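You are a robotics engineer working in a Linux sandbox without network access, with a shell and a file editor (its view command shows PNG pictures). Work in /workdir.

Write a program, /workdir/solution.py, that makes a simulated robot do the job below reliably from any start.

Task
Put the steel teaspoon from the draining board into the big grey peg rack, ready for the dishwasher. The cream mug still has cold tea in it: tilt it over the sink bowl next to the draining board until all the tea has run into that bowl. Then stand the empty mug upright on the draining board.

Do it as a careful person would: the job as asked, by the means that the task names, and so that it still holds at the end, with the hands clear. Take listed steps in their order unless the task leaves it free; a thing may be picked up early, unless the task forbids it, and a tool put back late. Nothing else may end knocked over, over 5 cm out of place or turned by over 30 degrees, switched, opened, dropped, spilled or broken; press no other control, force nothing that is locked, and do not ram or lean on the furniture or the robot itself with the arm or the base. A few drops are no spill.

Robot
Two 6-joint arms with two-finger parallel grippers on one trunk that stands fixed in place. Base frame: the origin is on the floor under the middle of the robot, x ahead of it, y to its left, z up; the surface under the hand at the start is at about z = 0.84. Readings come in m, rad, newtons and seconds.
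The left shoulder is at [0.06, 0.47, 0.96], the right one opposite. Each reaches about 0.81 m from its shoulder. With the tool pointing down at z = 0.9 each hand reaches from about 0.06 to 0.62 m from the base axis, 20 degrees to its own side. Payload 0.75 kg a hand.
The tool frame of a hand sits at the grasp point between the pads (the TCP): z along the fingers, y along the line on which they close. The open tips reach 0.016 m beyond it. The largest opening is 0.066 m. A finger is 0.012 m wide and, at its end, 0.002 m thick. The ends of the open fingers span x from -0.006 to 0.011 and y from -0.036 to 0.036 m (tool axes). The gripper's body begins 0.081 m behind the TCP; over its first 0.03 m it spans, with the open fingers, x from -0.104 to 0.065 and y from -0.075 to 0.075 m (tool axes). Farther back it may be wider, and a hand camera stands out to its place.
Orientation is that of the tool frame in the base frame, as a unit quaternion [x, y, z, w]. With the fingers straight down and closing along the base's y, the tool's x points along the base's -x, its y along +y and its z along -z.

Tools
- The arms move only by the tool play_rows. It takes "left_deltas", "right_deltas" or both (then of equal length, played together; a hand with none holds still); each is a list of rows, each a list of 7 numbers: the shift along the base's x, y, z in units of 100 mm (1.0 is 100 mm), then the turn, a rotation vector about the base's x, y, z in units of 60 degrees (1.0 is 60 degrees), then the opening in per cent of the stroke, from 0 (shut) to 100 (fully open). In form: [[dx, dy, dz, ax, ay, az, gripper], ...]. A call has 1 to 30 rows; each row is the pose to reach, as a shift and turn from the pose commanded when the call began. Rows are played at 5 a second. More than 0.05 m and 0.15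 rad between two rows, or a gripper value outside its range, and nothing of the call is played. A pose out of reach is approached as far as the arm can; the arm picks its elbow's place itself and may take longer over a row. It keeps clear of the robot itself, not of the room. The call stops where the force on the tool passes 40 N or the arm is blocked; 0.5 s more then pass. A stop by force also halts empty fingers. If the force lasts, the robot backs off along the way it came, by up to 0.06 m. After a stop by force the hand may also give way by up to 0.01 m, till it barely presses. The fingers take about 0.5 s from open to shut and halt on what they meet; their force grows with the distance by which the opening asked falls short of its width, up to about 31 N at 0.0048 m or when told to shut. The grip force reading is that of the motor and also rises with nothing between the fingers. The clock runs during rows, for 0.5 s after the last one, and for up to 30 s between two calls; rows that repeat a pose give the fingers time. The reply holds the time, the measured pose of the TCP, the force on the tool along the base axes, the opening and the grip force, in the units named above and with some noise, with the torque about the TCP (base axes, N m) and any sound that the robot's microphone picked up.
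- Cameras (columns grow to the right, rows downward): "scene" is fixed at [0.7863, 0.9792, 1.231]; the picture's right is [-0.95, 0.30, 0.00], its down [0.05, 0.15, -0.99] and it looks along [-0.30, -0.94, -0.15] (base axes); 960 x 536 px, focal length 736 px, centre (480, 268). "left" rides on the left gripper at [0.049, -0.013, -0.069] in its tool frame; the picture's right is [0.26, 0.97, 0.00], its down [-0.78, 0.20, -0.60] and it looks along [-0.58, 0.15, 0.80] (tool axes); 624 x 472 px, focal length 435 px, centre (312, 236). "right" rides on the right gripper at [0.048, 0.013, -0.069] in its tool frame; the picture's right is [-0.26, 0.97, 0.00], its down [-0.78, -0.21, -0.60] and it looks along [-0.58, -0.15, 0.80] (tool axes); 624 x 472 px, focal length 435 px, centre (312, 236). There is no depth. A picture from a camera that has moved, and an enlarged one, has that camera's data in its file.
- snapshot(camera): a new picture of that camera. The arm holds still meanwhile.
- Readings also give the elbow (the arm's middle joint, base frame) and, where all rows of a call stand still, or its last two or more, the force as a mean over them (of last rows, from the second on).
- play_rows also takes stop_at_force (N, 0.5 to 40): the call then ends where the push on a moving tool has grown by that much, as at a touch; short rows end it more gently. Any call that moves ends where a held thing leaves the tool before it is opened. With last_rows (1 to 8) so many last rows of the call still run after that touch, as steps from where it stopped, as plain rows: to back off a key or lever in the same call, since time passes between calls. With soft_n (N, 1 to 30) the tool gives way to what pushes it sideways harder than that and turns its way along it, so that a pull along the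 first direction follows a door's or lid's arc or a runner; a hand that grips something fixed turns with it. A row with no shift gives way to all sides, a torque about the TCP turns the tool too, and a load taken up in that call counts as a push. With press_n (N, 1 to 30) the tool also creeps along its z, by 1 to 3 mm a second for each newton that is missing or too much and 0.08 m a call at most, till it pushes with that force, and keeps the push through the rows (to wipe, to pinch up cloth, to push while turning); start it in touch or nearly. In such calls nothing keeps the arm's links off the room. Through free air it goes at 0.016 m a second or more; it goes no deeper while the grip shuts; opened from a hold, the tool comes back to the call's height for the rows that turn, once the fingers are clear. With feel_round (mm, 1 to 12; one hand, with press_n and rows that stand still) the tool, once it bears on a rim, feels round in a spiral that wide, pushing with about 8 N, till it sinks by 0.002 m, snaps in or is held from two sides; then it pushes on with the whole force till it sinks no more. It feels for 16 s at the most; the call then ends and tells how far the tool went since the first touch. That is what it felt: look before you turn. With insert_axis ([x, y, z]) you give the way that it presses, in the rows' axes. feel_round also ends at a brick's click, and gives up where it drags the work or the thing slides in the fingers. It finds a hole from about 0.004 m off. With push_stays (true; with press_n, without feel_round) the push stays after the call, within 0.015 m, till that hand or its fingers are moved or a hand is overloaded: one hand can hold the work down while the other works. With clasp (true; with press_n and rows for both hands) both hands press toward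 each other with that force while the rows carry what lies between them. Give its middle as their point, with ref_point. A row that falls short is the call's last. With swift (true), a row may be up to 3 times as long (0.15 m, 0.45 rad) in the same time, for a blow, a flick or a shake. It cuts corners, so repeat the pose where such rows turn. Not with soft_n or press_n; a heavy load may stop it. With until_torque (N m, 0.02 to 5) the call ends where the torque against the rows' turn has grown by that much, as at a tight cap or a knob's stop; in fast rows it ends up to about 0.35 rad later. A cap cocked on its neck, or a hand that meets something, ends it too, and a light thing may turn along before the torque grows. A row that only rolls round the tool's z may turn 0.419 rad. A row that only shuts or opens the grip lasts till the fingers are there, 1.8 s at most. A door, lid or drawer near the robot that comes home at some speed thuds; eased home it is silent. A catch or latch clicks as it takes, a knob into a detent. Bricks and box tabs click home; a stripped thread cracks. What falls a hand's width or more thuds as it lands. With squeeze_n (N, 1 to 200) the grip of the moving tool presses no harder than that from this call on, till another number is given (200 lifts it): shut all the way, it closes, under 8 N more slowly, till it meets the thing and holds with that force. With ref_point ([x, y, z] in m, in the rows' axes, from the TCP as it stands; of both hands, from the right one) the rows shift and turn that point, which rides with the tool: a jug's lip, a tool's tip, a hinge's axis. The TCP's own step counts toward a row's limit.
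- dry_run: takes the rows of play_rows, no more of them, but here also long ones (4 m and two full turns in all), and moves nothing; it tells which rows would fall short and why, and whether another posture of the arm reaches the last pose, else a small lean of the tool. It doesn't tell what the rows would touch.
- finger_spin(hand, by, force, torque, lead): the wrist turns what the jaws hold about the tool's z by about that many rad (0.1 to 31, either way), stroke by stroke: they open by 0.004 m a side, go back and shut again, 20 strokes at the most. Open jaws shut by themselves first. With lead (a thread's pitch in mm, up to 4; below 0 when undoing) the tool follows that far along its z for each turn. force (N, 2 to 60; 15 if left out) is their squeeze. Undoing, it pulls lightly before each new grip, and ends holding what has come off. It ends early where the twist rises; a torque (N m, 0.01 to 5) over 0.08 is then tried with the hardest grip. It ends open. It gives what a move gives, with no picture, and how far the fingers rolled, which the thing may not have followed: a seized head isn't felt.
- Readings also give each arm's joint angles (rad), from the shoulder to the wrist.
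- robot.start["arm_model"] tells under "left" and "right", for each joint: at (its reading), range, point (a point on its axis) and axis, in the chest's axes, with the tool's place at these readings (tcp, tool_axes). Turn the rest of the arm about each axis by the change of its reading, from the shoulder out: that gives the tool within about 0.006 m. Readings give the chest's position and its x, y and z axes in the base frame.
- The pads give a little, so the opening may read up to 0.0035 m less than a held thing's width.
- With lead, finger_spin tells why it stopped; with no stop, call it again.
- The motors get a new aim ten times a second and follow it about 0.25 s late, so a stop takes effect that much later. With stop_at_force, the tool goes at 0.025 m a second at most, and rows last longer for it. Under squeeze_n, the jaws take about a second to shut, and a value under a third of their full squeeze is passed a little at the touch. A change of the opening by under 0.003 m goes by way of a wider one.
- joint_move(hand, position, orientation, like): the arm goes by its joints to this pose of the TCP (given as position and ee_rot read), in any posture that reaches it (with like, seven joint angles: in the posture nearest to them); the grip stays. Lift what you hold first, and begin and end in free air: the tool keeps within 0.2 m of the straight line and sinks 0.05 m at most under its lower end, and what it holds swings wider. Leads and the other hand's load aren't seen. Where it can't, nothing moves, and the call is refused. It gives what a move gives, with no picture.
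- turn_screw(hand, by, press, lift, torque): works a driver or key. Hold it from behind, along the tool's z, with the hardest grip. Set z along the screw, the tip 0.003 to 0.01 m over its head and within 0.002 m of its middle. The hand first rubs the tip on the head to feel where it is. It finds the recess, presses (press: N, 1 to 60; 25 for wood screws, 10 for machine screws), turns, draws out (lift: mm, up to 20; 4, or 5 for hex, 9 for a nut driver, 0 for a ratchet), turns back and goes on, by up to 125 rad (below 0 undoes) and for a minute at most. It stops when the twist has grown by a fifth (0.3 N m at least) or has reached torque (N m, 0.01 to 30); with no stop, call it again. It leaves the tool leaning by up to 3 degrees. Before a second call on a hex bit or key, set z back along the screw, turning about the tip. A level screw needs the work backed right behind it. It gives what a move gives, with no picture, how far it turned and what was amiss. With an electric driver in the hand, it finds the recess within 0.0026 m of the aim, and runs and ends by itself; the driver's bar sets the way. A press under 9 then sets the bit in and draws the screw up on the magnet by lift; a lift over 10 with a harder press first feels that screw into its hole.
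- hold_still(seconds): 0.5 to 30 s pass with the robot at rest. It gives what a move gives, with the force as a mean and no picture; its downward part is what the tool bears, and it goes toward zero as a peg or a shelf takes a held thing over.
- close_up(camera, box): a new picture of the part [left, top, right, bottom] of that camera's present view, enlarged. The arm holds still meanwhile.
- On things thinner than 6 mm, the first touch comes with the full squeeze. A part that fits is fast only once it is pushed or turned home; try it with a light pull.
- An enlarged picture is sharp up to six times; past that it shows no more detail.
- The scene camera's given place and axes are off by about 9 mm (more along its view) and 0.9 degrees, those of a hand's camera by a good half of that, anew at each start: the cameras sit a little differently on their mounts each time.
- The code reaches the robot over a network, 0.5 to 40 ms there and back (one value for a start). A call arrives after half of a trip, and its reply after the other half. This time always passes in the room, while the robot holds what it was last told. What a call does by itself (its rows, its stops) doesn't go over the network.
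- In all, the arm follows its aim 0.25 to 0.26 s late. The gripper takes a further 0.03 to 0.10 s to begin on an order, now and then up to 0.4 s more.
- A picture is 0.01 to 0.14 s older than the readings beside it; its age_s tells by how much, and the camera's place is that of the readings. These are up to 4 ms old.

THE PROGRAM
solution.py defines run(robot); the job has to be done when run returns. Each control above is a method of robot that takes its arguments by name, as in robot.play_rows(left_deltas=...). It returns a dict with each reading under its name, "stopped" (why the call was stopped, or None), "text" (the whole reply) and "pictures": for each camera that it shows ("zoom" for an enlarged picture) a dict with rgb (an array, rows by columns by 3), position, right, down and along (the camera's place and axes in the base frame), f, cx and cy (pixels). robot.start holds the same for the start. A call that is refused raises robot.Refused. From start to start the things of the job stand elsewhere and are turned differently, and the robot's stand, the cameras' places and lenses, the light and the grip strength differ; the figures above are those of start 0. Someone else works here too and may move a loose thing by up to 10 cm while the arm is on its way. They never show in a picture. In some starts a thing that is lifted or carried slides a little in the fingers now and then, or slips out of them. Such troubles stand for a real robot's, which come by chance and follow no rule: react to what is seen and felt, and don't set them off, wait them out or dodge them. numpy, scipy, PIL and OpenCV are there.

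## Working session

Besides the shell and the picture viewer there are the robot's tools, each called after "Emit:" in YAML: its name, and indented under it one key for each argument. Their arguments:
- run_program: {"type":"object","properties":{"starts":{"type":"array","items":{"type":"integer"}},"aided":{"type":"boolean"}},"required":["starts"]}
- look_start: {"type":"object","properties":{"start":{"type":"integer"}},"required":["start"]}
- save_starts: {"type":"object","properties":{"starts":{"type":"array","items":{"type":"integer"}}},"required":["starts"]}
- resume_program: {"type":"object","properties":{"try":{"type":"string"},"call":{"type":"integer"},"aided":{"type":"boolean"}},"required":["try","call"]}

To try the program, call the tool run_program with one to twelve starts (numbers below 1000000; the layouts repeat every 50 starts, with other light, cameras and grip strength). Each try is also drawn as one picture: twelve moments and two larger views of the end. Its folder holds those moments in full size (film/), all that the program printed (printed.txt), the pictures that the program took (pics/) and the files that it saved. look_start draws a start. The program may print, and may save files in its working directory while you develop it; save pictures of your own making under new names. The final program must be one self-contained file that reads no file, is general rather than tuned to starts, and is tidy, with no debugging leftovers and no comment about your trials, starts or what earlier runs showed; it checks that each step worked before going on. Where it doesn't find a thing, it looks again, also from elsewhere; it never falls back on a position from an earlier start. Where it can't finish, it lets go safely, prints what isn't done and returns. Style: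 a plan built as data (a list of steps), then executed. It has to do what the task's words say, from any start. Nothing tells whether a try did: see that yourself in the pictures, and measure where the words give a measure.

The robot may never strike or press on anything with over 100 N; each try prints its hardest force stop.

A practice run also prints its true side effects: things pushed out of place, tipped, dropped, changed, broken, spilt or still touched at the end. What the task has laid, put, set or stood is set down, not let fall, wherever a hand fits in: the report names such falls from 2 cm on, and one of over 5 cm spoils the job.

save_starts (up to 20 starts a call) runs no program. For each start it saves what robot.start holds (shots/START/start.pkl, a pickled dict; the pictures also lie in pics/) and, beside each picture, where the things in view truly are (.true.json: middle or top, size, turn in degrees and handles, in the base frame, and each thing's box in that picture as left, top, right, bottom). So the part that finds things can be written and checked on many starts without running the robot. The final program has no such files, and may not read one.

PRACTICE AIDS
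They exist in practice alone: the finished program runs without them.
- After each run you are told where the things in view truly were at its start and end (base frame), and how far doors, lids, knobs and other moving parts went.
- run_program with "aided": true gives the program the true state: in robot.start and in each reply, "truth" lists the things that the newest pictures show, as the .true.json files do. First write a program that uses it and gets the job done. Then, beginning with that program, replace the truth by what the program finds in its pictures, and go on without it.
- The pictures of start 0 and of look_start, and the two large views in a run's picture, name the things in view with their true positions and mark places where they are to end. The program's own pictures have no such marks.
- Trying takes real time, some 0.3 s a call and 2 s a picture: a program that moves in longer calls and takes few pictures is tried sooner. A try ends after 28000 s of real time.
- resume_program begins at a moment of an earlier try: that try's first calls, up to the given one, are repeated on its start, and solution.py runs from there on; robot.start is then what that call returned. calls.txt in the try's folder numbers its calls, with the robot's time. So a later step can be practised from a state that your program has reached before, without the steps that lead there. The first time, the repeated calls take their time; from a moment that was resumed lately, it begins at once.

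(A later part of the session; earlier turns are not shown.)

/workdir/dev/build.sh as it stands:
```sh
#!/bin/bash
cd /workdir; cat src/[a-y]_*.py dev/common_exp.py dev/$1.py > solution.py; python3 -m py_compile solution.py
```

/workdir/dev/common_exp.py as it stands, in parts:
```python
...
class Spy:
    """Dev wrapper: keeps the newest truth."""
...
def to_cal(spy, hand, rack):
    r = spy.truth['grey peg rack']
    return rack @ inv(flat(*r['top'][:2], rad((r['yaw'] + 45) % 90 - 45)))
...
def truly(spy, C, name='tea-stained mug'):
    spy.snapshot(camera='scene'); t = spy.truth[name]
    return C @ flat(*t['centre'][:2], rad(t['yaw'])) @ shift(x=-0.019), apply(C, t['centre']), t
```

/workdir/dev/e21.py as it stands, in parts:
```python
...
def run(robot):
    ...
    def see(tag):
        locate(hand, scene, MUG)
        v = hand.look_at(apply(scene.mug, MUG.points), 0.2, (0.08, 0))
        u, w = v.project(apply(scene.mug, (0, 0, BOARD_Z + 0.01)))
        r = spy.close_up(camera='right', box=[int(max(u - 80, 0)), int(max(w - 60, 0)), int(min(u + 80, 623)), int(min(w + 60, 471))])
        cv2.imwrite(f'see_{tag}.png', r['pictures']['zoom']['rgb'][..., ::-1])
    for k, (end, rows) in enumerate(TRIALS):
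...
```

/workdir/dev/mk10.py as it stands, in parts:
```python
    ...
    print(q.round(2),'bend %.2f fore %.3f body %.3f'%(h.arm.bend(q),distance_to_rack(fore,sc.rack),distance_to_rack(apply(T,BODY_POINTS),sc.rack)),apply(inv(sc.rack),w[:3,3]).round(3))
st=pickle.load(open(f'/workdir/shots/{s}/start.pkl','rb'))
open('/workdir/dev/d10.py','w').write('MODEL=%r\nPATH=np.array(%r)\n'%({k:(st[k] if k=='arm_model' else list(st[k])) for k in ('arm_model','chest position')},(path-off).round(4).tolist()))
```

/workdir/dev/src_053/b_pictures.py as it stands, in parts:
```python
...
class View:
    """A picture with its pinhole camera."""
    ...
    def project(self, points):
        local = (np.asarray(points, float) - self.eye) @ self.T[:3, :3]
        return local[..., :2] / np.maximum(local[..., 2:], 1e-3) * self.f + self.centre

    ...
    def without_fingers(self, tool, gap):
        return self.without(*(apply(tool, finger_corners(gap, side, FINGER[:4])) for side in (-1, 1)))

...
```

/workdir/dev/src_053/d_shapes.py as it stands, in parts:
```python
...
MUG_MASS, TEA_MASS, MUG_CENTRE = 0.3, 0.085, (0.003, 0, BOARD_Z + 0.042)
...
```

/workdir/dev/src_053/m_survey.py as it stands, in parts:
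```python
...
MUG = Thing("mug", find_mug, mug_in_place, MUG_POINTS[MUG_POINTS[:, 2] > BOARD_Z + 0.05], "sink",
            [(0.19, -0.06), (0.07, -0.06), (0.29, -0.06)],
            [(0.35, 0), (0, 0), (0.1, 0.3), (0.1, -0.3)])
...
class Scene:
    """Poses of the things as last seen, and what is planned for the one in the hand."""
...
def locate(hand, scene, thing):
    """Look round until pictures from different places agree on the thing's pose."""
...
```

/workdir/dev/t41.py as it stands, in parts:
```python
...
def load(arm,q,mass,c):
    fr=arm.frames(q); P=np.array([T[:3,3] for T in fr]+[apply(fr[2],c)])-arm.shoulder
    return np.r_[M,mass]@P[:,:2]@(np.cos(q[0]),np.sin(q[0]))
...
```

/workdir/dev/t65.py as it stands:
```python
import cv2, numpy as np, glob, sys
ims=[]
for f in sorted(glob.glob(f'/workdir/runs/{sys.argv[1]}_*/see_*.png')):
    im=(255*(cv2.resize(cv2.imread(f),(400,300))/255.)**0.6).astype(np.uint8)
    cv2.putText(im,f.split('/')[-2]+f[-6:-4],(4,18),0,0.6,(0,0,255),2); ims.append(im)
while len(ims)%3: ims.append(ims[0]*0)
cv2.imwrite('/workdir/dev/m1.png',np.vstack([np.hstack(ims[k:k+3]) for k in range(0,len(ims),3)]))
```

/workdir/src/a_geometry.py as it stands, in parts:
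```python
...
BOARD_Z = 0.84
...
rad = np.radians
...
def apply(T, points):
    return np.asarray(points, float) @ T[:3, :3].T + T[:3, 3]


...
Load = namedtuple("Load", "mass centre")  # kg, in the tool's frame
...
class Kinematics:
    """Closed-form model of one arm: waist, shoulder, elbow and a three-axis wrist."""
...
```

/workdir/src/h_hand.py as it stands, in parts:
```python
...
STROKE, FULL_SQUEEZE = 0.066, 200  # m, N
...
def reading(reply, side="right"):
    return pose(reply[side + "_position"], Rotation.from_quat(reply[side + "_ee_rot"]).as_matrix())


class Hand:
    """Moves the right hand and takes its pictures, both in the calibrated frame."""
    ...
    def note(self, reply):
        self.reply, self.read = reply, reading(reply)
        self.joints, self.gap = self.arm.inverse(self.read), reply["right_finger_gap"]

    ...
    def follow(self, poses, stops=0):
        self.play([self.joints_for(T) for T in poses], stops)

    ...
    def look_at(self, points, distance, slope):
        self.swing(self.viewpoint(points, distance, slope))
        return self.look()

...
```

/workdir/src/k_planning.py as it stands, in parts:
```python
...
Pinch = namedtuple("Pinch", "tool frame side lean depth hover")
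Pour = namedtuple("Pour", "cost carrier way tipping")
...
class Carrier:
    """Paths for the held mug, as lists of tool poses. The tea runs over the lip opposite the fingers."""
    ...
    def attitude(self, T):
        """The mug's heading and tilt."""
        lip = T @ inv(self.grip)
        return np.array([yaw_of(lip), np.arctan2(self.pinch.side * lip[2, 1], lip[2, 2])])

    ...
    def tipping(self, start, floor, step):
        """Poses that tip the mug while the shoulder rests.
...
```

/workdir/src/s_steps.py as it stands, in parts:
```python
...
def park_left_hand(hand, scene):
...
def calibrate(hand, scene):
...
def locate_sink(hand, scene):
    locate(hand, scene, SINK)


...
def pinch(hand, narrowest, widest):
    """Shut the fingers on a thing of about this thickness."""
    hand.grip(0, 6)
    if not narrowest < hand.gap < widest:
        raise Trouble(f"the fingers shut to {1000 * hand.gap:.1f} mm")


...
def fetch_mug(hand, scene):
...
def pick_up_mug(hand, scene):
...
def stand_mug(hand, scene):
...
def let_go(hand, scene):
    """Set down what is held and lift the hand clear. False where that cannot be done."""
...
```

View /workdir/runs/062_start28/film.png

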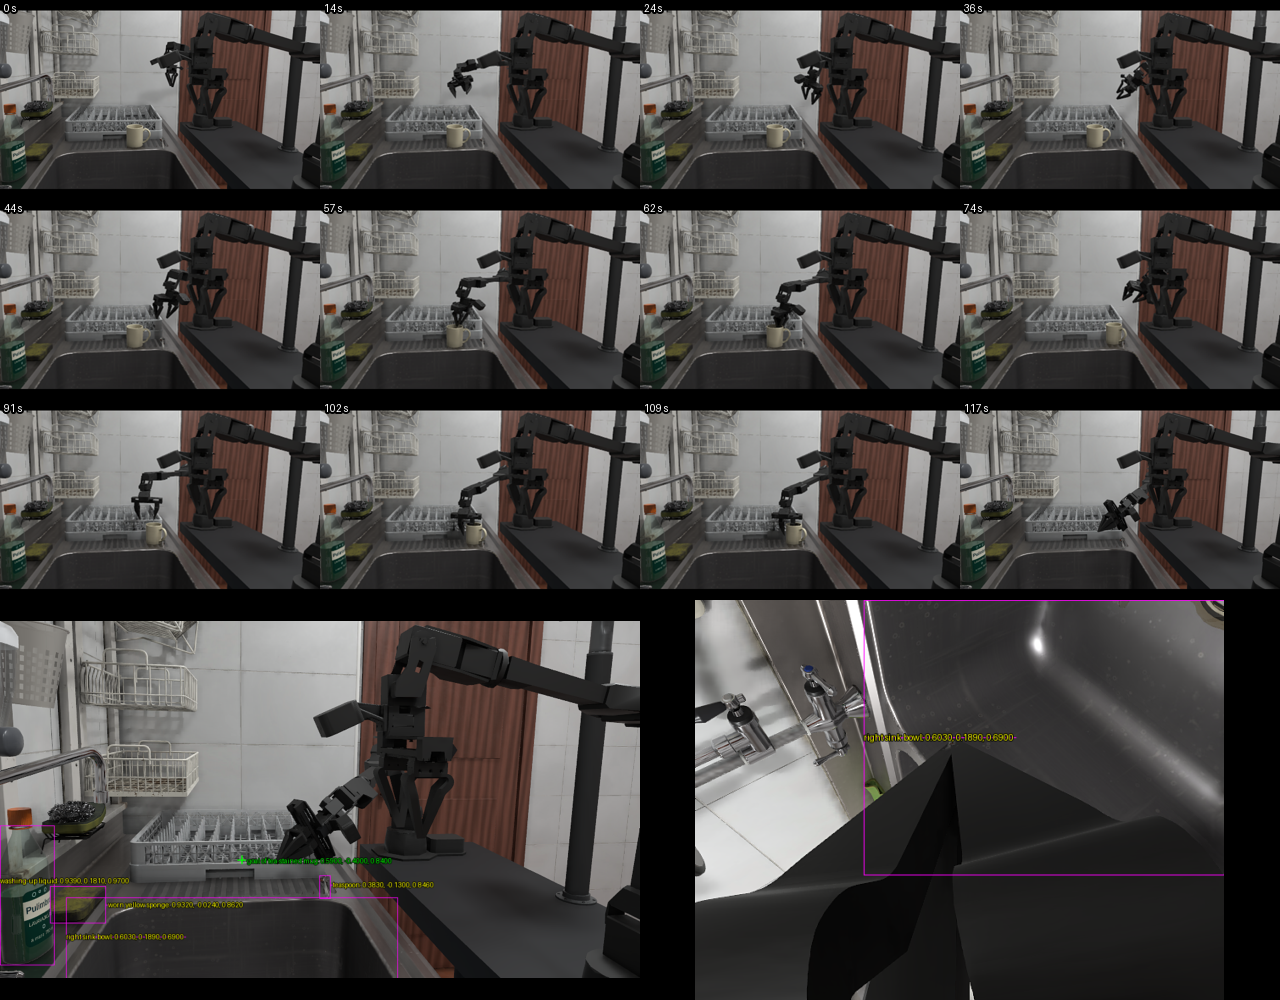

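```bash
cd /workdir && tail -16 runs/062_start28/calls.txt | tr '\n' ';'; ls runs/062_start28/pics | grep png | tail -5; cat dev/t34.py; for r in 035_start30 035_start35 039_start39 040_start89 048_start24 050_start2; do echo "== $r"; cut -c1-400 runs/$r/printed.txt | head -40; done
```

```text
48 95.6 s play_rows;49 97.1 s play_rows;50 97.1 s snapshot;51 98.3 s play_rows;52 98.3 s snapshot;53 100.9 s play_rows;54 102.4 s play_rows;55 104.0 s play_rows;56 105.5 s play_rows;57 107.1 s play_rows;58 108.6 s play_rows;59 110.4 s play_rows;60 112.3 s play_rows;61 112.3 s snapshot;62 116.5 s play_rows;63 117.3 s joint_move;053_right.png
055_right.png
063_right.png
065_right.png
076_right.png
exec(open('/workdir/dev/load.py').read())
def layout(s):
    h=offline_hand(s); h.offsets=rad([0,0,0,*np.random.RandomState(s).randn(3)*2.5])
    r=things(s)['grey peg rack']; rack=flat(*r['top'][:2],rad((r['yaw']+45)%90-45)); t=truth_for(s,rack)
    return h,Scene(rack=rack,spoon=t['spoon'],mug=t['mug'],sink=t['sink']@shift(-0.256,-0.26))
def stats(h,c,P):
    J=np.array([h.joints_for(T) for T in P]); m=h.arm.levers(np.array([h.arm.places(q,c.load) for q in J]))@(*ARM_MASSES,c.load.mass); r=-np.diff(J[:,1])>0.002
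    return 'b%.2f m%.2f n%d'%(min(map(h.arm.bend,J)),m[1:][r].max() if r.any() else 0,len(P))
def tell(h,sc,p):
    if p.cost==np.inf: return 'none'
    c=p.carrier; lip=inv(sc.sink)@p.tipping[-1]@inv(c.grip); e=Carrier(h,sc,c.pinch,MUG_MASS); back=e.to_board(p.tipping[0]); l0=inv(sc.sink)@p.tipping[0]@inv(c.grip)
    d=np.degrees; m=inv(sc.sink)@sc.mug; e_=inv(sc.sink)@back[1][-1]@inv(c.pinch.tool)
    return f"c{p.cost:.1f} L{d(c.pinch.lean):.0f} s{c.pinch.side} h{d(c.attitude(p.way[0])[0]):.0f}>{d(c.attitude(p.way[-1])[0]):.0f} way {stats(h,c,p.way)} lip {l0[0,3]*1e3:.0f},{l0[1,3]*1e3:.0f}>{lip[0,3]*1e3:.0f},{lip[1,3]*1e3:.0f},{lip[2,3]*1e3-840:.0f} in {-distance_to_sink(np.array([c.lip(T) for T in p.tipping[4:]]),sc.sink).max()*1e3:.0f} back c{back[0]:.1f} {stats(h,e,back[1])} {e_[0,3]*1e3:.0f},{e_[1,3]*1e3:.0f}"
if __name__=='__main__':
  for s in map(int,sys.argv[1:]):
    h,sc=layout(s); t0=time.time(); p=plan_pour(h,sc); print(s,tell(h,sc,p),'%.0fs'%(time.time()-t0),flush=True)
    for bear in (7,10):
        if p.cost<bear: break
        t0=time.time(); pin,w=plan_glide(h,sc); sc.mug=lifted(w[-1],-0.002)@inv(pin.tool); m=inv(sc.sink)@sc.mug; p=plan_pour(h,sc)
        print(f'    glide L{np.degrees(pin.lean):.0f} {m[0,3]*1e3:.0f},{m[1,3]*1e3:.0f},{np.degrees(yaw_of(m)):.0f} ->',tell(h,sc,p),f'{time.time()-t0:.0f}s',flush=True)
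== 035_start30
g5.3 [stop pick_up_spoon b0.38  the held thing left the tool;] Could not pick up the spoon: stopped in row 7 (right hand): the held thing left the tool
Could not pick up the spoon: the fingers are empty
<spoon -3,0,2 n2> g5.3 L35 g6.9 c3.8 L25 g5.3 [stop pour_tea b0.76  the held thing left the tool;] Could not pour the tea into the sink: stopped in row 22 (right hand): the held thing left the tool
Could not get the mug within easy reach: the mug is not to be seen
Could not get the mug within easy reach: the mug is not to be seen
Could not get the mug within easy reach: the mug is not to be seen
Could not get the mug within easy reach: the mug is not to be seen
Could not get the mug within easy reach: the mug is not to be seen
t553 Not done: get the mug within easy reach; pick up the mug; pour the tea into the sink; stand the mug on the draining board; see that the mug stands upright on the board
== 035_start35
g5.4 L50 g6.7 [stop fetch_mug b0.66  the held thing left the tool;] Could not get the mug within easy reach: stopped in row 18 (right hand): the held thing left the tool
Could not get the mug within easy reach: the mug is not to be seen
Could not get the mug within easy reach: the mug is not to be seen
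Could not get the mug within easy reach: the mug is not to be seen
Could not get the mug within easy reach: the mug is not to be seen
t329 Not done: get the mug within easy reach; pick up the mug; pour the tea into the sink; stand the mug on the draining board; see that the mug stands upright on the board
== 039_start39

L0 d35 a0 r36: miss1 push0  0,0,0 t0 g24.5; shut 0,0,0 t0 g4.0; up 1,0,1 t2 g4.0; 
L0 d50 a0 r34: miss1 push0  0,0,0 t0 g28.0; shut -1,1,0 t0 g5.3; up -1,0,0 t1 g5.5; 
L0 d62 a0 r33: miss1 push0  0,0,0 t0 g30.2; shut 0,0,-2 t2 g4.5; up 0,0,-1 t2 g4.5; 
L15 d45 a8 r34: miss1 push0  0,0,0 t0 g28.0; shut 0,2,-1 t0 g5.5; up 0,1,0 t1 g5.3; 
L15 d58 a12 r32: miss2 push0  0,0,0 t0 g32.3; shut 4,3,-3 t2 g7.7; up -1,3,-2 t8 g5.5; 
L25 d32 a7 r36: miss1 push0  0,0,0 t0 g24.5; shut 0,0,-2 t2 g5.5; up 0,-1,-1 t2 g5.3; 
L25 d45 a14 r33: miss1 push0  0,0,0 t0 g30.2; shut 2,0,-3 t2 g9.0; up -3,-1,2 t7 g7.0; 
L25 d55 a18 r31: miss1 push1  0,0,0 t0 g33.8; shut 1,-1,-3 t1 g12.5; up -8,-1,-1 t17 g6.0; 
L45 d20 a10 r36: miss2 push0  0,0,0 t0 g24.3; shut 2,2,-5 t3 g7.5; stopped in row 2 (right hand): the held thing left the tool; 
L45 d32 a19 r32: miss6 push0  0,0,0 t0 g31.5; shut 3,-1,-4 t1 g11.8; up -3,0,5 t6 g8.5; 
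== 040_start89

L0 f 23.6 
L0 f 24.2 
L0 f 24.2 stopped in row 8 (right hand): the held thing left the tool; end: -21,-8,70 t0 g0.0 z0; 
== 048_start24
settled cmd 18 gap 23.9 tips [[33.1, -42.8, 19.4], [9.2, -43.2, 17.8]] F [0.8, 1.2, 5.4] gf 0.1
6 cmd 6 gap 23.9 tips [[33.0, -42.9, 8.6], [9.1, -43.3, 7.0]] F [1.6, 2.8, 4.9] gf 0.0
down cmd -9 gap 23.9 tips [[32.7, -43.5, -0.2], [8.8, -44.0, -1.8]] F [3.8, 5.3, 17.2] gf 0.1
half cmd -9 gap 19.0 tips [[29.0, -43.5, -0.2], [10.0, -43.9, -1.5]] F [-0.7, -0.5, 15.8] gf 23.6
up cmd -7 gap 12.2 tips [[28.9, -38.7, 5.3], [16.8, -38.9, 4.3]] F [1.6, 3.7, -1.8] gf 0.1
up cmd -5 gap 12.2 tips [[29.1, -38.4, 5.8], [16.9, -38.7, 4.8]] F [0.3, 1.2, -3.8] gf 0.1
up cmd -3 gap 12.2 tips [[29.2, -38.6, 6.5], [17.0, -38.9, 5.5]] F [2.7, 4.6, -4.9] gf 0.0
up cmd -1 gap 12.2 tips [[28.8, -39.4, 7.3], [16.7, -39.6, 6.4]] F [-2.0, -3.2, -6.7] gf 0.0
up cmd 1 gap 12.2 tips [[29.0, -39.2, 9.1], [16.8, -39.4, 8.2]] F [-0.9, -1.2, -6.3] gf 0.1
Traceback (most recent call last):
  File "solution.py", line 1590, in run
    hand.grip(0, 6); say('shut')
    ~~~~~~~~~^^^^^^
  File "solution.py", line 872, in grip
    self.wait(rows)
    ~~~~~~~~~^^^^^^
  File "solution.py", line 868, in wait
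    self.play([self.goal] * rows)
    ~~~~~~~~~^^^^^^^^^^^^^^^^^^^^
  File "solution.py", line 810, in play
    raise Slipped("the fingers are empty")
<run_path>.Slipped: the fingers are empty
== 050_start2

t55 g4.5 h125[-0,-1,125 t10 y1 g4.5] 
t88 g4.5 h125[0,0,123 t9 y1 g4.5] the fingers are empty 
t146 g4.8 h125[-3,1,123 t4 y0 g4.8] 
t178 g4.8 h80[-44,-2,4 t30 y1 g0.0] 
```

Emit:
run_program:
  starts: [6]
  aided: true

```text
start 6: the program ran to its end; ended at 119 s after 59 calls; force stops 0; side effects: stained mug tipped; stained mug is still touched; picture: runs/063_start6/film.png
truly, at the start (base frame, m): teaspoon middle [0.397, -0.128, 0.846], turned 77.0 degrees; grey peg rack top [0.623, -0.466, 0.852], turned -90.0 degrees; tea-stained mug middle [0.589, -0.135, 0.887], turned 9.0 degrees; right sink bowl middle [0.603, 0.189, 0.69], turned -90.0 degrees
truly, at the end (base frame, m): teaspoon middle [0.366, -0.117, 0.846], turned 83.0 degrees; grey peg rack top [0.623, -0.466, 0.852], turned -90.0 degrees; tea-stained mug middle [0.462, 0.117, 0.903], turned 2.0 degrees; right sink bowl middle [0.603, 0.189, 0.69], turned -90.0 degrees
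```

```bash
cd /workdir && cat > dev/e23.py <<'EOF'
STATE = '/workdir/runs/063_start6/state.pkl'
VARIANT = 'long'
def run(robot):
    global POUR_END
    spy = Spy(robot); S = pickle.loads(STATE_BYTES)
    hand = Hand.__new__(Hand); hand.robot = spy; hand.arm = Kinematics(START0, 'right'); vars(hand).update(S['hand']); hand.load = Load(*S['load'])
    hand.camera = View(START0['pictures']['right']).without_fingers(reading(START0), STROKE); hand.note(robot.start)
    scene = Scene(**S['scene']); C = S['C']
    carrier = Carrier(hand, scene, Pinch(*S['pinch'])); tipping = S['tipping']
    if VARIANT == 'long': hand.follow(tipping + tipping[-1:] * 150)
    if VARIANT == 'mid': hand.follow(tipping + tipping[-1:] * 70)
    if VARIANT == 'steep':
        POUR_END = rad(135); tipping = carrier.tipping(tipping[0], BOARD_Z + 0.085, rad(2.5)); hand.follow(tipping + tipping[-1:] * 15)
    if VARIANT == 'twice': hand.follow(tipping + tipping[-1:] * 15 + tipping[::-2] + tipping[:1] * 10 + tipping[::2] + tipping[-1:] * 15)
    if VARIANT == 'slow': hand.follow([T for T in tipping for _ in range(3)] + tipping[-1:] * 15)
    scene.pour = Pour(0, carrier, S['way'], tipping)
    print('tilt', truly(spy, C)[2]['tilt'], end=' ')
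    hand.load = hand.load._replace(mass=MUG_MASS)
    stand_mug(hand, scene)
    locate(hand, scene, MUG)
    v = hand.look_at(apply(scene.mug, MUG.points), 0.2, (0.08, 0))
    u, w = v.project(apply(scene.mug, (0, 0, BOARD_Z + 0.01)))
    r = spy.close_up(camera='right', box=[int(max(u - 80, 0)), int(max(w - 60, 0)), int(min(u + 80, 623)), int(min(w + 60, 471))])
    cv2.imwrite(f'see_{VARIANT}.png', r['pictures']['zoom']['rgb'][..., ::-1])
EOF
cat > dev/mk23.py <<'EOF'
import sys, pickle, base64, zlib, numpy as np, os
state, variant, s = sys.argv[1], sys.argv[2], int(sys.argv[1].split('start')[1])
st = pickle.load(open(f'/workdir/shots/{s}/start.pkl', 'rb'))
pic = dict(st['pictures']['right']); shape = pic.pop('rgb').shape
st = {k: v for k, v in st.items() if k not in ('pictures', 'truth', 'text')}; st['pictures'] = dict(right=pic)
enc = lambda b: repr(base64.b64encode(zlib.compress(b)))
head = f"import base64, zlib\nSTATE_BYTES = zlib.decompress(base64.b64decode({enc(open(f'/workdir/runs/{state}/state.pkl','rb').read())}))\nSTART0 = pickle.loads(zlib.decompress(base64.b64decode({enc(pickle.dumps(st))})))\nSTART0['pictures']['right']['rgb'] = np.zeros({shape}, np.uint8)\n"
open('/workdir/dev/e23_.py', 'w').write(head + open('/workdir/dev/e23.py').read().replace("VARIANT = 'long'", f"VARIANT = '{variant}'"))
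os.system('/workdir/dev/build.sh e23_')
EOF
python3 dev/mk23.py 063_start6 long; tail -2 runs/063_start6/calls.txt
```

```text
58 115.3 s snapshot
59 119.3 s play_rows
```

Emit:
resume_program:
  try: "runs/063_start6"
  call: 59
  aided: true

```text
start 6: the program ran to its end; ended at 189 s after 33 calls; force stops 0; side effects: none; picture: runs/064_start6/film.png
truly, at the start (base frame, m): teaspoon middle [0.397, -0.128, 0.846], turned 77.0 degrees; grey peg rack top [0.623, -0.466, 0.852], turned -90.0 degrees; tea-stained mug middle [0.589, -0.135, 0.887], turned 9.0 degrees; right sink bowl middle [0.603, 0.189, 0.69], turned -90.0 degrees
truly, at the end (base frame, m): teaspoon middle [0.366, -0.117, 0.846], turned 83.0 degrees; grey peg rack top [0.623, -0.466, 0.852], turned -90.0 degrees; tea-stained mug middle [0.439, -0.14, 0.887], turned 26.0 degrees; right sink bowl middle [0.603, 0.189, 0.69], turned -90.0 degrees; grey peg rack middle [0.623, -0.466, 0.891], turned -90.0 degrees
tilt 114
```

```bash
cd /workdir && python3 dev/mk23.py 063_start6 steep
```

```text
(no output)
```

Emit:
resume_program:
  try: "runs/063_start6"
  call: 59
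  aided: true

```text
start 6: the program ran to its end; ended at 161 s after 29 calls; force stops 0; side effects: none; picture: runs/065_start6/film.png
truly, at the start (base frame, m): teaspoon middle [0.397, -0.128, 0.846], turned 77.0 degrees; grey peg rack top [0.623, -0.466, 0.852], turned -90.0 degrees; tea-stained mug middle [0.589, -0.135, 0.887], turned 9.0 degrees; right sink bowl middle [0.603, 0.189, 0.69], turned -90.0 degrees
truly, at the end (base frame, m): teaspoon middle [0.366, -0.117, 0.846], turned 83.0 degrees; grey peg rack top [0.623, -0.466, 0.852], turned -90.0 degrees; tea-stained mug middle [0.442, -0.138, 0.887], turned 28.0 degrees; right sink bowl middle [0.603, 0.189, 0.69], turned -90.0 degrees; grey peg rack middle [0.623, -0.466, 0.891], turned -90.0 degrees
tilt 134
```

```bash
cd /workdir && python3 dev/mk23.py 063_start6 twice
```

```text
(no output)
```

Emit:
resume_program:
  try: "runs/063_start6"
  call: 59
  aided: true

```text
start 6: the program ran to its end; ended at 171 s after 31 calls; force stops 0; side effects: none; picture: runs/066_start6/film.png
truly, at the start (base frame, m): teaspoon middle [0.397, -0.128, 0.846], turned 77.0 degrees; grey peg rack top [0.623, -0.466, 0.852], turned -90.0 degrees; tea-stained mug middle [0.589, -0.135, 0.887], turned 9.0 degrees; right sink bowl middle [0.603, 0.189, 0.69], turned -90.0 degrees
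truly, at the end (base frame, m): teaspoon middle [0.366, -0.117, 0.846], turned 83.0 degrees; grey peg rack top [0.623, -0.466, 0.852], turned -90.0 degrees; tea-stained mug middle [0.441, -0.137, 0.887], turned 29.0 degrees; right sink bowl middle [0.603, 0.189, 0.69], turned -90.0 degrees; grey peg rack middle [0.623, -0.466, 0.891], turned -90.0 degrees
tilt 114
```

```bash
cd /workdir && python3 dev/mk23.py 063_start6 slow
```

```text
(no output)
```

Emit:
resume_program:
  try: "runs/063_start6"
  call: 59
  aided: true

```text
start 6: the program ran to its end; ended at 169 s after 29 calls; force stops 0; side effects: none; picture: runs/067_start6/film.png
truly, at the start (base frame, m): teaspoon middle [0.397, -0.128, 0.846], turned 77.0 degrees; grey peg rack top [0.623, -0.466, 0.852], turned -90.0 degrees; tea-stained mug middle [0.589, -0.135, 0.887], turned 9.0 degrees; right sink bowl middle [0.603, 0.189, 0.69], turned -90.0 degrees
truly, at the end (base frame, m): teaspoon middle [0.366, -0.117, 0.846], turned 83.0 degrees; grey peg rack top [0.623, -0.466, 0.852], turned -90.0 degrees; tea-stained mug middle [0.444, -0.138, 0.887], turned 26.0 degrees; right sink bowl middle [0.603, 0.189, 0.69], turned -90.0 degrees; grey peg rack middle [0.623, -0.466, 0.891], turned -90.0 degrees
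tilt 114
```

```bash
cd /workdir && python3 dev/t65.py '06[4-7]'
```

```text
(no output)
```

View /workdir/dev/m1.png

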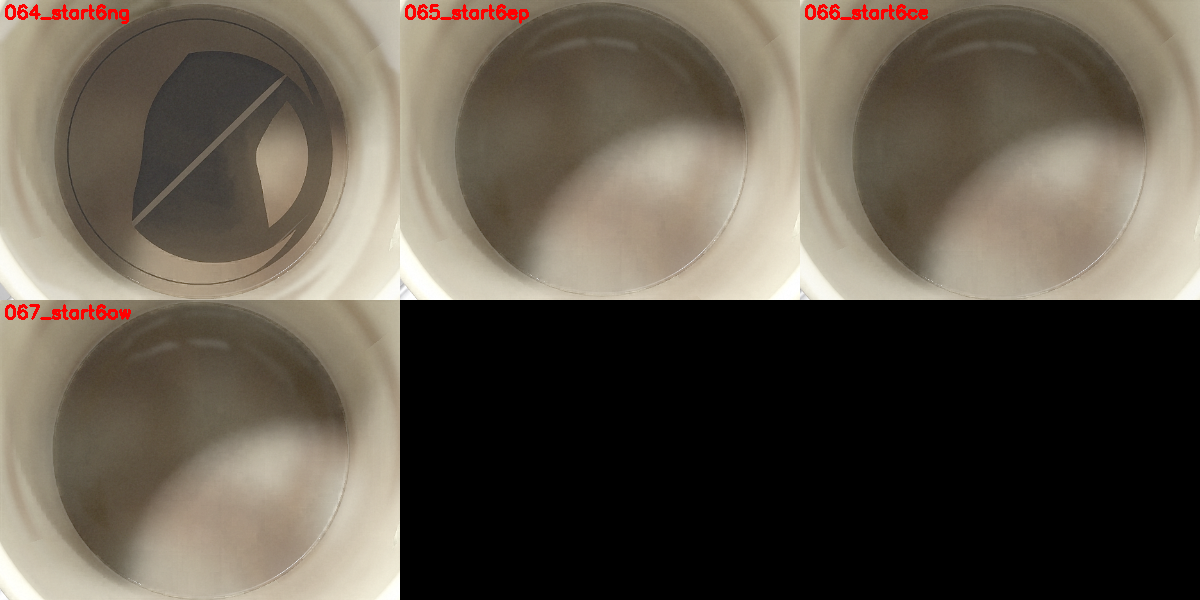

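```bash
cd /workdir && cat > dev/e24.py <<'EOF'
VARIANT = 'rock'
def run(robot):
    spy = Spy(robot); hand = Hand(spy); scene = Scene()
    park_left_hand(hand, scene); calibrate(hand, scene); locate_sink(hand, scene)
    C = to_cal(spy, hand, scene.rack)
    for _ in range(3):
        try:
            fetch_mug(hand, scene); pick_up_mug(hand, scene)
            _, carrier, way, tipping = scene.pour
            late = [T for T in tipping if carrier.attitude(T)[1] > rad(88)]; early = tipping[:-len(late)]
            if VARIANT == 'rock': path = tipping + late[-1:] * 8 + late[::-2] + late[:1] * 5 + late[::2] + late[-1:] * 10
            if VARIANT == 'slowlate': path = early + [T for T in late for _ in range(3)] + late[-1:] * 10
            hand.follow(way + path, stops=2)
            print('tilt', truly(spy, C)[2]['tilt'], end=' ')
            hand.load = hand.load._replace(mass=MUG_MASS)
            stand_mug(hand, scene); locate(hand, scene, MUG)
            v = hand.look_at(apply(scene.mug, MUG.points), 0.2, (0.08, 0))
            u, w = v.project(apply(scene.mug, (0, 0, BOARD_Z + 0.01)))
            r = spy.close_up(camera='right', box=[int(max(u - 80, 0)), int(max(w - 60, 0)), int(min(u + 80, 623)), int(min(w + 60, 471))])
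            cv2.imwrite(f'see_{VARIANT}.png', r['pictures']['zoom']['rgb'][..., ::-1]); break
        except Trouble as e:
            print(e); let_go(hand, scene)
EOF
dev/build.sh e24
```

```text
(no output)
```

Emit:
run_program:
  starts: [12,6,26,14]
  aided: true

```text
start 12: the program ran to its end; ended at 153 s after 82 calls; force stops 0; side effects: none; picture: runs/068_start12/film.png
truly, at the start (base frame, m): teaspoon middle [0.336, -0.124, 0.846], turned 12.0 degrees; grey peg rack top [0.581, -0.466, 0.852], turned -90.0 degrees; tea-stained mug middle [0.469, -0.127, 0.887], turned -81.0 degrees; right sink bowl middle [0.554, 0.189, 0.69], turned -90.0 degrees; draining board top [0.54, -0.4, 0.84], turned -90.0 degrees; grey peg rack middle [0.581, -0.466, 0.891], turned -90.0 degrees
truly, at the end (base frame, m): teaspoon middle [0.329, -0.11, 0.845], turned 27.0 degrees; grey peg rack top [0.581, -0.466, 0.852], turned -90.0 degrees; tea-stained mug middle [0.392, -0.143, 0.887], turned -4.0 degrees; right sink bowl middle [0.554, 0.189, 0.69], turned -90.0 degrees; grey peg rack middle [0.581, -0.466, 0.891], turned -90.0 degrees
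tilt 111

start 6: the program ran to its end; ended at 166 s after 90 calls; force stops 0; side effects: none; picture: runs/068_start6/film.png
truly, at the start (base frame, m): teaspoon middle [0.397, -0.128, 0.846], turned 77.0 degrees; grey peg rack top [0.623, -0.466, 0.852], turned -90.0 degrees; tea-stained mug middle [0.589, -0.135, 0.887], turned 9.0 degrees; right sink bowl middle [0.603, 0.189, 0.69], turned -90.0 degrees
truly, at the end (base frame, m): teaspoon middle [0.384, -0.124, 0.846], turned 65.0 degrees; grey peg rack top [0.623, -0.466, 0.852], turned -90.0 degrees; tea-stained mug middle [0.444, -0.134, 0.887], turned 21.0 degrees; right sink bowl middle [0.603, 0.189, 0.69], turned -90.0 degrees; grey peg rack middle [0.623, -0.466, 0.891], turned -90.0 degrees
tilt 113

start 26: the program ran to its end; ended at 168 s after 90 calls; force stops 0; side effects: none; picture: runs/068_start26/film.png
truly, at the start (base frame, m): teaspoon middle [0.37, -0.108, 0.847], turned -90.0 degrees; grey peg rack top [0.584, -0.434, 0.852], turned -90.0 degrees; tea-stained mug middle [0.513, -0.093, 0.887], turned -51.0 degrees; right sink bowl middle [0.604, 0.239, 0.69], turned -90.0 degrees; draining board top [0.59, -0.35, 0.84], turned -90.0 degrees; dishwasher power key middle [0.311, -0.277, 0.776], slid to -0.0 (shut 0.0, open 0.002); dishwasher cycle key middle [0.311, -0.332, 0.776], slid to -0.0 (shut 0.0, open 0.002)
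truly, at the end (base frame, m): teaspoon middle [0.34, -0.104, 0.845], turned -93.0 degrees; tea-stained mug middle [0.44, -0.083, 0.887], turned 25.0 degrees; right sink bowl middle [0.604, 0.239, 0.69], turned -90.0 degrees; dishwasher power key middle [0.311, -0.277, 0.776], slid to -0.0 (shut 0.0, open 0.002); dishwasher cycle key middle [0.311, -0.332, 0.776], slid to -0.0 (shut 0.0, open 0.002); grey peg rack middle [0.584, -0.434, 0.891], turned -90.0 degrees
truly, parts that move: dishwasher power key slides from 0 (shut) to 2 (open) mm: -0 at the start, -0 to -0 on the way, -0 at the end; dishwasher cycle key slides from 0 (shut) to 2 (open) mm: -0 at the start, -0 to -0 on the way, -0 at the end; dishwasher start key slides from 0 (shut) to 2 (open) mm: -0 at the start, -0 to -0 on the way, -0 at the end
tilt 113

start 14: the program ran to its end; ended at 157 s after 87 calls; force stops 0; side effects: none; picture: runs/068_start14/film.png
truly, at the start (base frame, m): teaspoon middle [0.356, -0.028, 0.845], turned 71.0 degrees; grey peg rack top [0.61, -0.366, 0.852], turned -90.0 degrees; tea-stained mug middle [0.545, -0.033, 0.887], turned -152.0 degrees; right sink bowl middle [0.604, 0.289, 0.69], turned -90.0 degrees; draining board top [0.59, -0.3, 0.84], turned -90.0 degrees
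truly, at the end (base frame, m): teaspoon middle [0.356, -0.028, 0.845], turned 71.0 degrees; grey peg rack top [0.61, -0.366, 0.852], turned -90.0 degrees; tea-stained mug middle [0.421, -0.051, 0.887], turned -166.0 degrees; right sink bowl middle [0.604, 0.289, 0.69], turned -90.0 degrees; grey peg rack middle [0.61, -0.366, 0.891], turned -90.0 degrees
tilt 108
```

```bash
cd /workdir && sed -i "s/^VARIANT = 'rock'/VARIANT = 'slowlate'/" dev/e24.py && dev/build.sh e24
```

```text
(no output)
```

Emit:
run_program:
  starts: [12,6,26,14]
  aided: true

```text
start 12: the program ran to its end; ended at 150 s after 81 calls; force stops 0; side effects: none; picture: runs/069_start12/film.png
truly, at the start (base frame, m): teaspoon middle [0.336, -0.124, 0.846], turned 12.0 degrees; grey peg rack top [0.581, -0.466, 0.852], turned -90.0 degrees; tea-stained mug middle [0.469, -0.127, 0.887], turned -81.0 degrees; right sink bowl middle [0.554, 0.189, 0.69], turned -90.0 degrees; draining board top [0.54, -0.4, 0.84], turned -90.0 degrees; grey peg rack middle [0.581, -0.466, 0.891], turned -90.0 degrees
truly, at the end (base frame, m): teaspoon middle [0.324, -0.102, 0.845], turned 37.0 degrees; grey peg rack top [0.581, -0.466, 0.852], turned -90.0 degrees; tea-stained mug middle [0.384, -0.135, 0.887], turned -7.0 degrees; right sink bowl middle [0.554, 0.189, 0.69], turned -90.0 degrees; grey peg rack middle [0.581, -0.466, 0.891], turned -90.0 degrees
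tilt 114

start 6: the program ran to its end; ended at 203 s after 111 calls; force stops 0; side effects: none; picture: runs/069_start6/film.png
truly, at the start (base frame, m): teaspoon middle [0.397, -0.128, 0.846], turned 77.0 degrees; grey peg rack top [0.623, -0.466, 0.852], turned -90.0 degrees; tea-stained mug middle [0.589, -0.135, 0.887], turned 9.0 degrees; right sink bowl middle [0.603, 0.189, 0.69], turned -90.0 degrees
truly, at the end (base frame, m): teaspoon middle [0.385, -0.124, 0.846], turned 65.0 degrees; grey peg rack top [0.623, -0.466, 0.852], turned -90.0 degrees; tea-stained mug middle [0.446, -0.131, 0.887], turned 21.0 degrees; right sink bowl middle [0.603, 0.189, 0.69], turned -90.0 degrees; grey peg rack middle [0.623, -0.466, 0.891], turned -90.0 degrees
the mug has slid in the fingers
tilt 112

start 26: the program ran to its end; ended at 162 s after 87 calls; force stops 0; side effects: none; picture: runs/069_start26/film.png
truly, at the start (base frame, m): teaspoon middle [0.37, -0.108, 0.847], turned -90.0 degrees; grey peg rack top [0.584, -0.434, 0.852], turned -90.0 degrees; tea-stained mug middle [0.513, -0.093, 0.887], turned -51.0 degrees; right sink bowl middle [0.604, 0.239, 0.69], turned -90.0 degrees; draining board top [0.59, -0.35, 0.84], turned -90.0 degrees; dishwasher power key middle [0.311, -0.277, 0.776], slid to -0.0 (shut 0.0, open 0.002); dishwasher cycle key middle [0.311, -0.332, 0.776], slid to -0.0 (shut 0.0, open 0.002)
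truly, at the end (base frame, m): teaspoon middle [0.37, -0.108, 0.847], turned -90.0 degrees; tea-stained mug middle [0.445, -0.084, 0.887], turned 15.0 degrees; right sink bowl middle [0.604, 0.239, 0.69], turned -90.0 degrees; dishwasher power key middle [0.311, -0.277, 0.776], slid to -0.0 (shut 0.0, open 0.002); dishwasher cycle key middle [0.311, -0.332, 0.776], slid to -0.0 (shut 0.0, open 0.002); grey peg rack middle [0.584, -0.434, 0.891], turned -90.0 degrees
truly, parts that move: dishwasher power key slides from 0 (shut) to 2 (open) mm: -0 at the start, -0 to -0 on the way, -0 at the end; dishwasher cycle key slides from 0 (shut) to 2 (open) mm: -0 at the start, -0 to -0 on the way, -0 at the end; dishwasher start key slides from 0 (shut) to 2 (open) mm: -0 at the start, -0 to -0 on the way, -0 at the end
tilt 113

start 14: the program ran to its end; ended at 164 s after 92 calls; force stops 0; side effects: none; picture: runs/069_start14/film.png
truly, at the start (base frame, m): teaspoon middle [0.356, -0.028, 0.845], turned 71.0 degrees; grey peg rack top [0.61, -0.366, 0.852], turned -90.0 degrees; tea-stained mug middle [0.545, -0.033, 0.887], turned -152.0 degrees; right sink bowl middle [0.604, 0.289, 0.69], turned -90.0 degrees; draining board top [0.59, -0.3, 0.84], turned -90.0 degrees
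truly, at the end (base frame, m): teaspoon middle [0.356, -0.028, 0.845], turned 71.0 degrees; grey peg rack top [0.61, -0.366, 0.852], turned -90.0 degrees; tea-stained mug middle [0.422, -0.052, 0.887], turned -167.0 degrees; right sink bowl middle [0.604, 0.289, 0.69], turned -90.0 degrees; grey peg rack middle [0.61, -0.366, 0.891], turned -90.0 degrees
tilt 108
```

```bash
cd /workdir && sed -i 's/%3/%4/; s/k:k+3/k:k+4/; s/len(ims),3)/len(ims),4)/' dev/t65.py && python3 dev/t65.py '06[89]'
```

```text
(no output)
```

View /workdir/dev/m1.png

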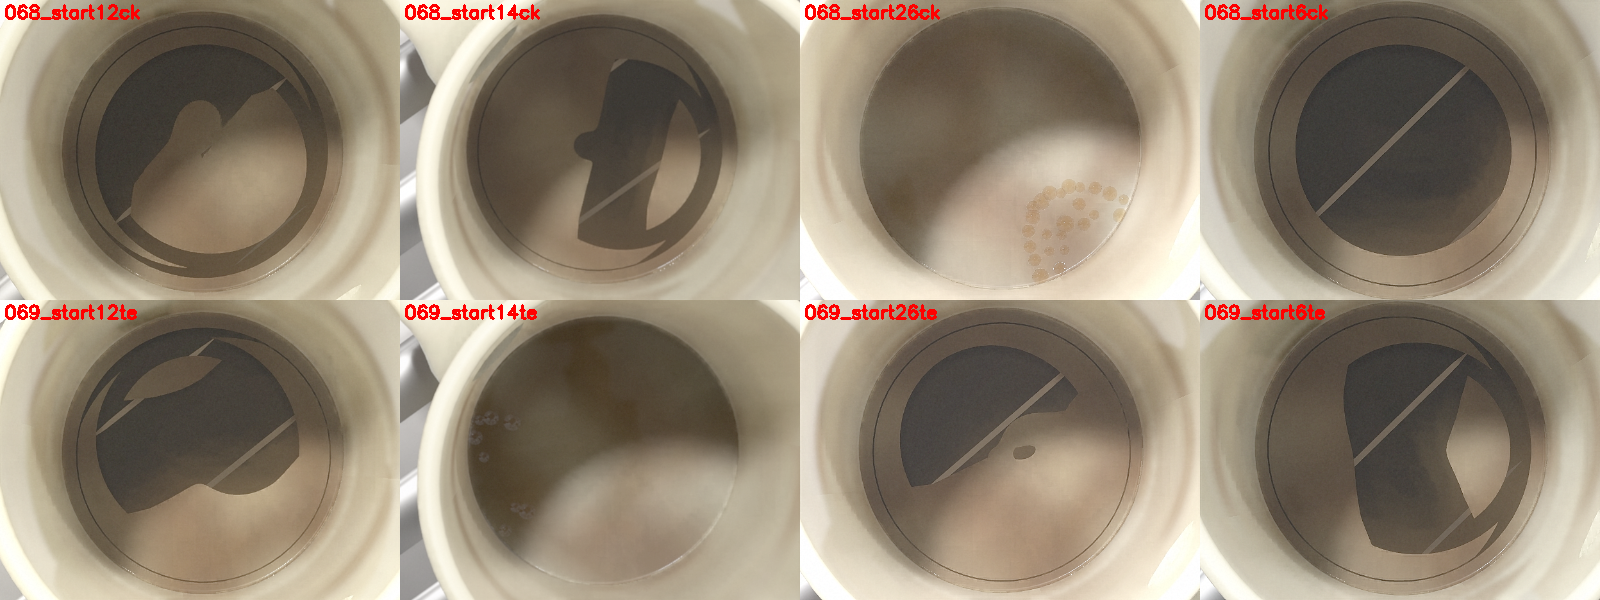

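```bash
cd /workdir && python3 - <<'EOF'
s=open('dev/e24.py').read()
s=s.replace("VARIANT = 'slowlate'","VARIANT = 'steep'\nPOUR_END = rad(133)").replace("            hand.follow(way + path","            if VARIANT == 'steep': path = tipping + tipping[-1:] * 15; print(f'c{scene.pour.cost:.1f} L{np.degrees(carrier.pinch.lean):.0f}', end=' ')\n            hand.follow(way + path")
open('dev/e24.py','w').write(s)
import cv2, numpy as np
lin=lambda im:(im[...,::-1]/255.)**2.2
for f,box in (('068_start26/see_rock',(.55,.62,.5,.58)),('069_start26/see_slowlate',(.55,.62,.62,.7)),('065_start6/see_steep',(.62,.7,.52,.6)),('064_start6/see_long',(.66,.72,.5,.58)),('060_start12/see_2',(.6,.68,.55,.62)),('069_start12/see_slowlate',(.6,.68,.68,.75))):
    im=lin(cv2.imread(f'runs/{f}.png')); h,w=im.shape[:2]; p=im[int(box[2]*h):int(box[3]*h),int(box[0]*w):int(box[1]*w)].mean((0,1)); wall=im[int(.45*h):int(.55*h),int(.9*w):int(.93*w)].mean((0,1))
    print(f,p.round(3),(p/p[0]).round(3),(wall/wall[0]).round(3))
im=lin(cv2.imread('runs/054_start183/pics/082_right.png')); print(im[60:90,270:310].mean((0,1)), im[30:60,180:220].mean((0,1)))
EOF
dev/build.sh e24
```

```text
068_start26/see_rock [0.403 0.314 0.21 ] [1.    0.78  0.522] [1.    0.775 0.492]
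069_start26/see_slowlate [0.298 0.181 0.097] [1.    0.609 0.327] [1.    0.773 0.488]
065_start6/see_steep [0.365 0.307 0.21 ] [1.    0.841 0.575] [1.  0.8 0.5]
064_start6/see_long [0.252 0.179 0.098] [1.    0.709 0.387] [1.    0.885 0.615]
060_start12/see_2 [0.423 0.343 0.198] [1.    0.811 0.469] [1.    0.78  0.425]
069_start12/see_slowlate [0.266 0.171 0.079] [1.    0.643 0.299] [1.    0.749 0.39 ]
[0.00698446 0.00430826 0.00299422] [0.00446878 0.0025082  0.00226357]
```

Emit:
run_program:
  starts: [12,6,26,14]
  aided: true

```text
start 12: the program ran to its end; ended at 156 s after 84 calls; force stops 0; side effects: none; picture: runs/070_start12/film.png
truly, at the start (base frame, m): teaspoon middle [0.336, -0.124, 0.846], turned 12.0 degrees; grey peg rack top [0.581, -0.466, 0.852], turned -90.0 degrees; tea-stained mug middle [0.469, -0.127, 0.887], turned -81.0 degrees; right sink bowl middle [0.554, 0.189, 0.69], turned -90.0 degrees; draining board top [0.54, -0.4, 0.84], turned -90.0 degrees; grey peg rack middle [0.581, -0.466, 0.891], turned -90.0 degrees
truly, at the end (base frame, m): teaspoon middle [0.305, -0.146, 0.846], turned 61.0 degrees; grey peg rack top [0.581, -0.466, 0.852], turned -90.0 degrees; tea-stained mug middle [0.385, -0.14, 0.887], turned -2.0 degrees; right sink bowl middle [0.554, 0.189, 0.69], turned -90.0 degrees; grey peg rack middle [0.581, -0.466, 0.891], turned -90.0 degrees
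c2.4 L5 tilt 132

start 6: the program ran to its end; ended at 166 s after 89 calls; force stops 0; side effects: none; picture: runs/070_start6/film.png
truly, at the start (base frame, m): teaspoon middle [0.397, -0.128, 0.846], turned 77.0 degrees; grey peg rack top [0.623, -0.466, 0.852], turned -90.0 degrees; tea-stained mug middle [0.589, -0.135, 0.887], turned 9.0 degrees; right sink bowl middle [0.603, 0.189, 0.69], turned -90.0 degrees
truly, at the end (base frame, m): teaspoon middle [0.387, -0.126, 0.846], turned 69.0 degrees; grey peg rack top [0.623, -0.466, 0.852], turned -90.0 degrees; tea-stained mug middle [0.447, -0.136, 0.887], turned 26.0 degrees; right sink bowl middle [0.603, 0.189, 0.69], turned -90.0 degrees; grey peg rack middle [0.623, -0.466, 0.891], turned -90.0 degrees
c2.7 L5 tilt 129

start 26: the program ran to its end; ended at 165 s after 87 calls; force stops 0; side effects: none; picture: runs/070_start26/film.png
truly, at the start (base frame, m): teaspoon middle [0.37, -0.108, 0.847], turned -90.0 degrees; grey peg rack top [0.584, -0.434, 0.852], turned -90.0 degrees; tea-stained mug middle [0.513, -0.093, 0.887], turned -51.0 degrees; right sink bowl middle [0.604, 0.239, 0.69], turned -90.0 degrees; draining board top [0.59, -0.35, 0.84], turned -90.0 degrees; dishwasher power key middle [0.311, -0.277, 0.776], slid to -0.0 (shut 0.0, open 0.002); dishwasher cycle key middle [0.311, -0.332, 0.776], slid to -0.0 (shut 0.0, open 0.002)
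truly, at the end (base frame, m): teaspoon middle [0.34, -0.105, 0.845], turned -91.0 degrees; tea-stained mug middle [0.442, -0.084, 0.887], turned 20.0 degrees; right sink bowl middle [0.604, 0.239, 0.69], turned -90.0 degrees; dishwasher power key middle [0.311, -0.277, 0.776], slid to -0.0 (shut 0.0, open 0.002); dishwasher cycle key middle [0.311, -0.332, 0.776], slid to -0.0 (shut 0.0, open 0.002); grey peg rack middle [0.584, -0.434, 0.891], turned -90.0 degrees
truly, parts that move: dishwasher power key slides from 0 (shut) to 2 (open) mm: -0 at the start, -0 to -0 on the way, -0 at the end; dishwasher cycle key slides from 0 (shut) to 2 (open) mm: -0 at the start, -0 to -0 on the way, -0 at the end; dishwasher start key slides from 0 (shut) to 2 (open) mm: -0 at the start, -0 to -0 on the way, -0 at the end
c4.4 L10 tilt 130

start 14: the program ran to its end; ended at 170 s after 93 calls; force stops 0; side effects: none; picture: runs/070_start14/film.png
truly, at the start (base frame, m): teaspoon middle [0.356, -0.028, 0.845], turned 71.0 degrees; grey peg rack top [0.61, -0.366, 0.852], turned -90.0 degrees; tea-stained mug middle [0.545, -0.033, 0.887], turned -152.0 degrees; right sink bowl middle [0.604, 0.289, 0.69], turned -90.0 degrees; draining board top [0.59, -0.3, 0.84], turned -90.0 degrees
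truly, at the end (base frame, m): teaspoon middle [0.356, -0.028, 0.845], turned 71.0 degrees; grey peg rack top [0.61, -0.366, 0.852], turned -90.0 degrees; tea-stained mug middle [0.421, -0.049, 0.887], turned -158.0 degrees; right sink bowl middle [0.604, 0.289, 0.69], turned -90.0 degrees; grey peg rack middle [0.61, -0.366, 0.891], turned -90.0 degrees
c10.6 L20 tilt 130
```

```bash
cd /workdir && python3 dev/t65.py '070'
```

```text
(no output)
```

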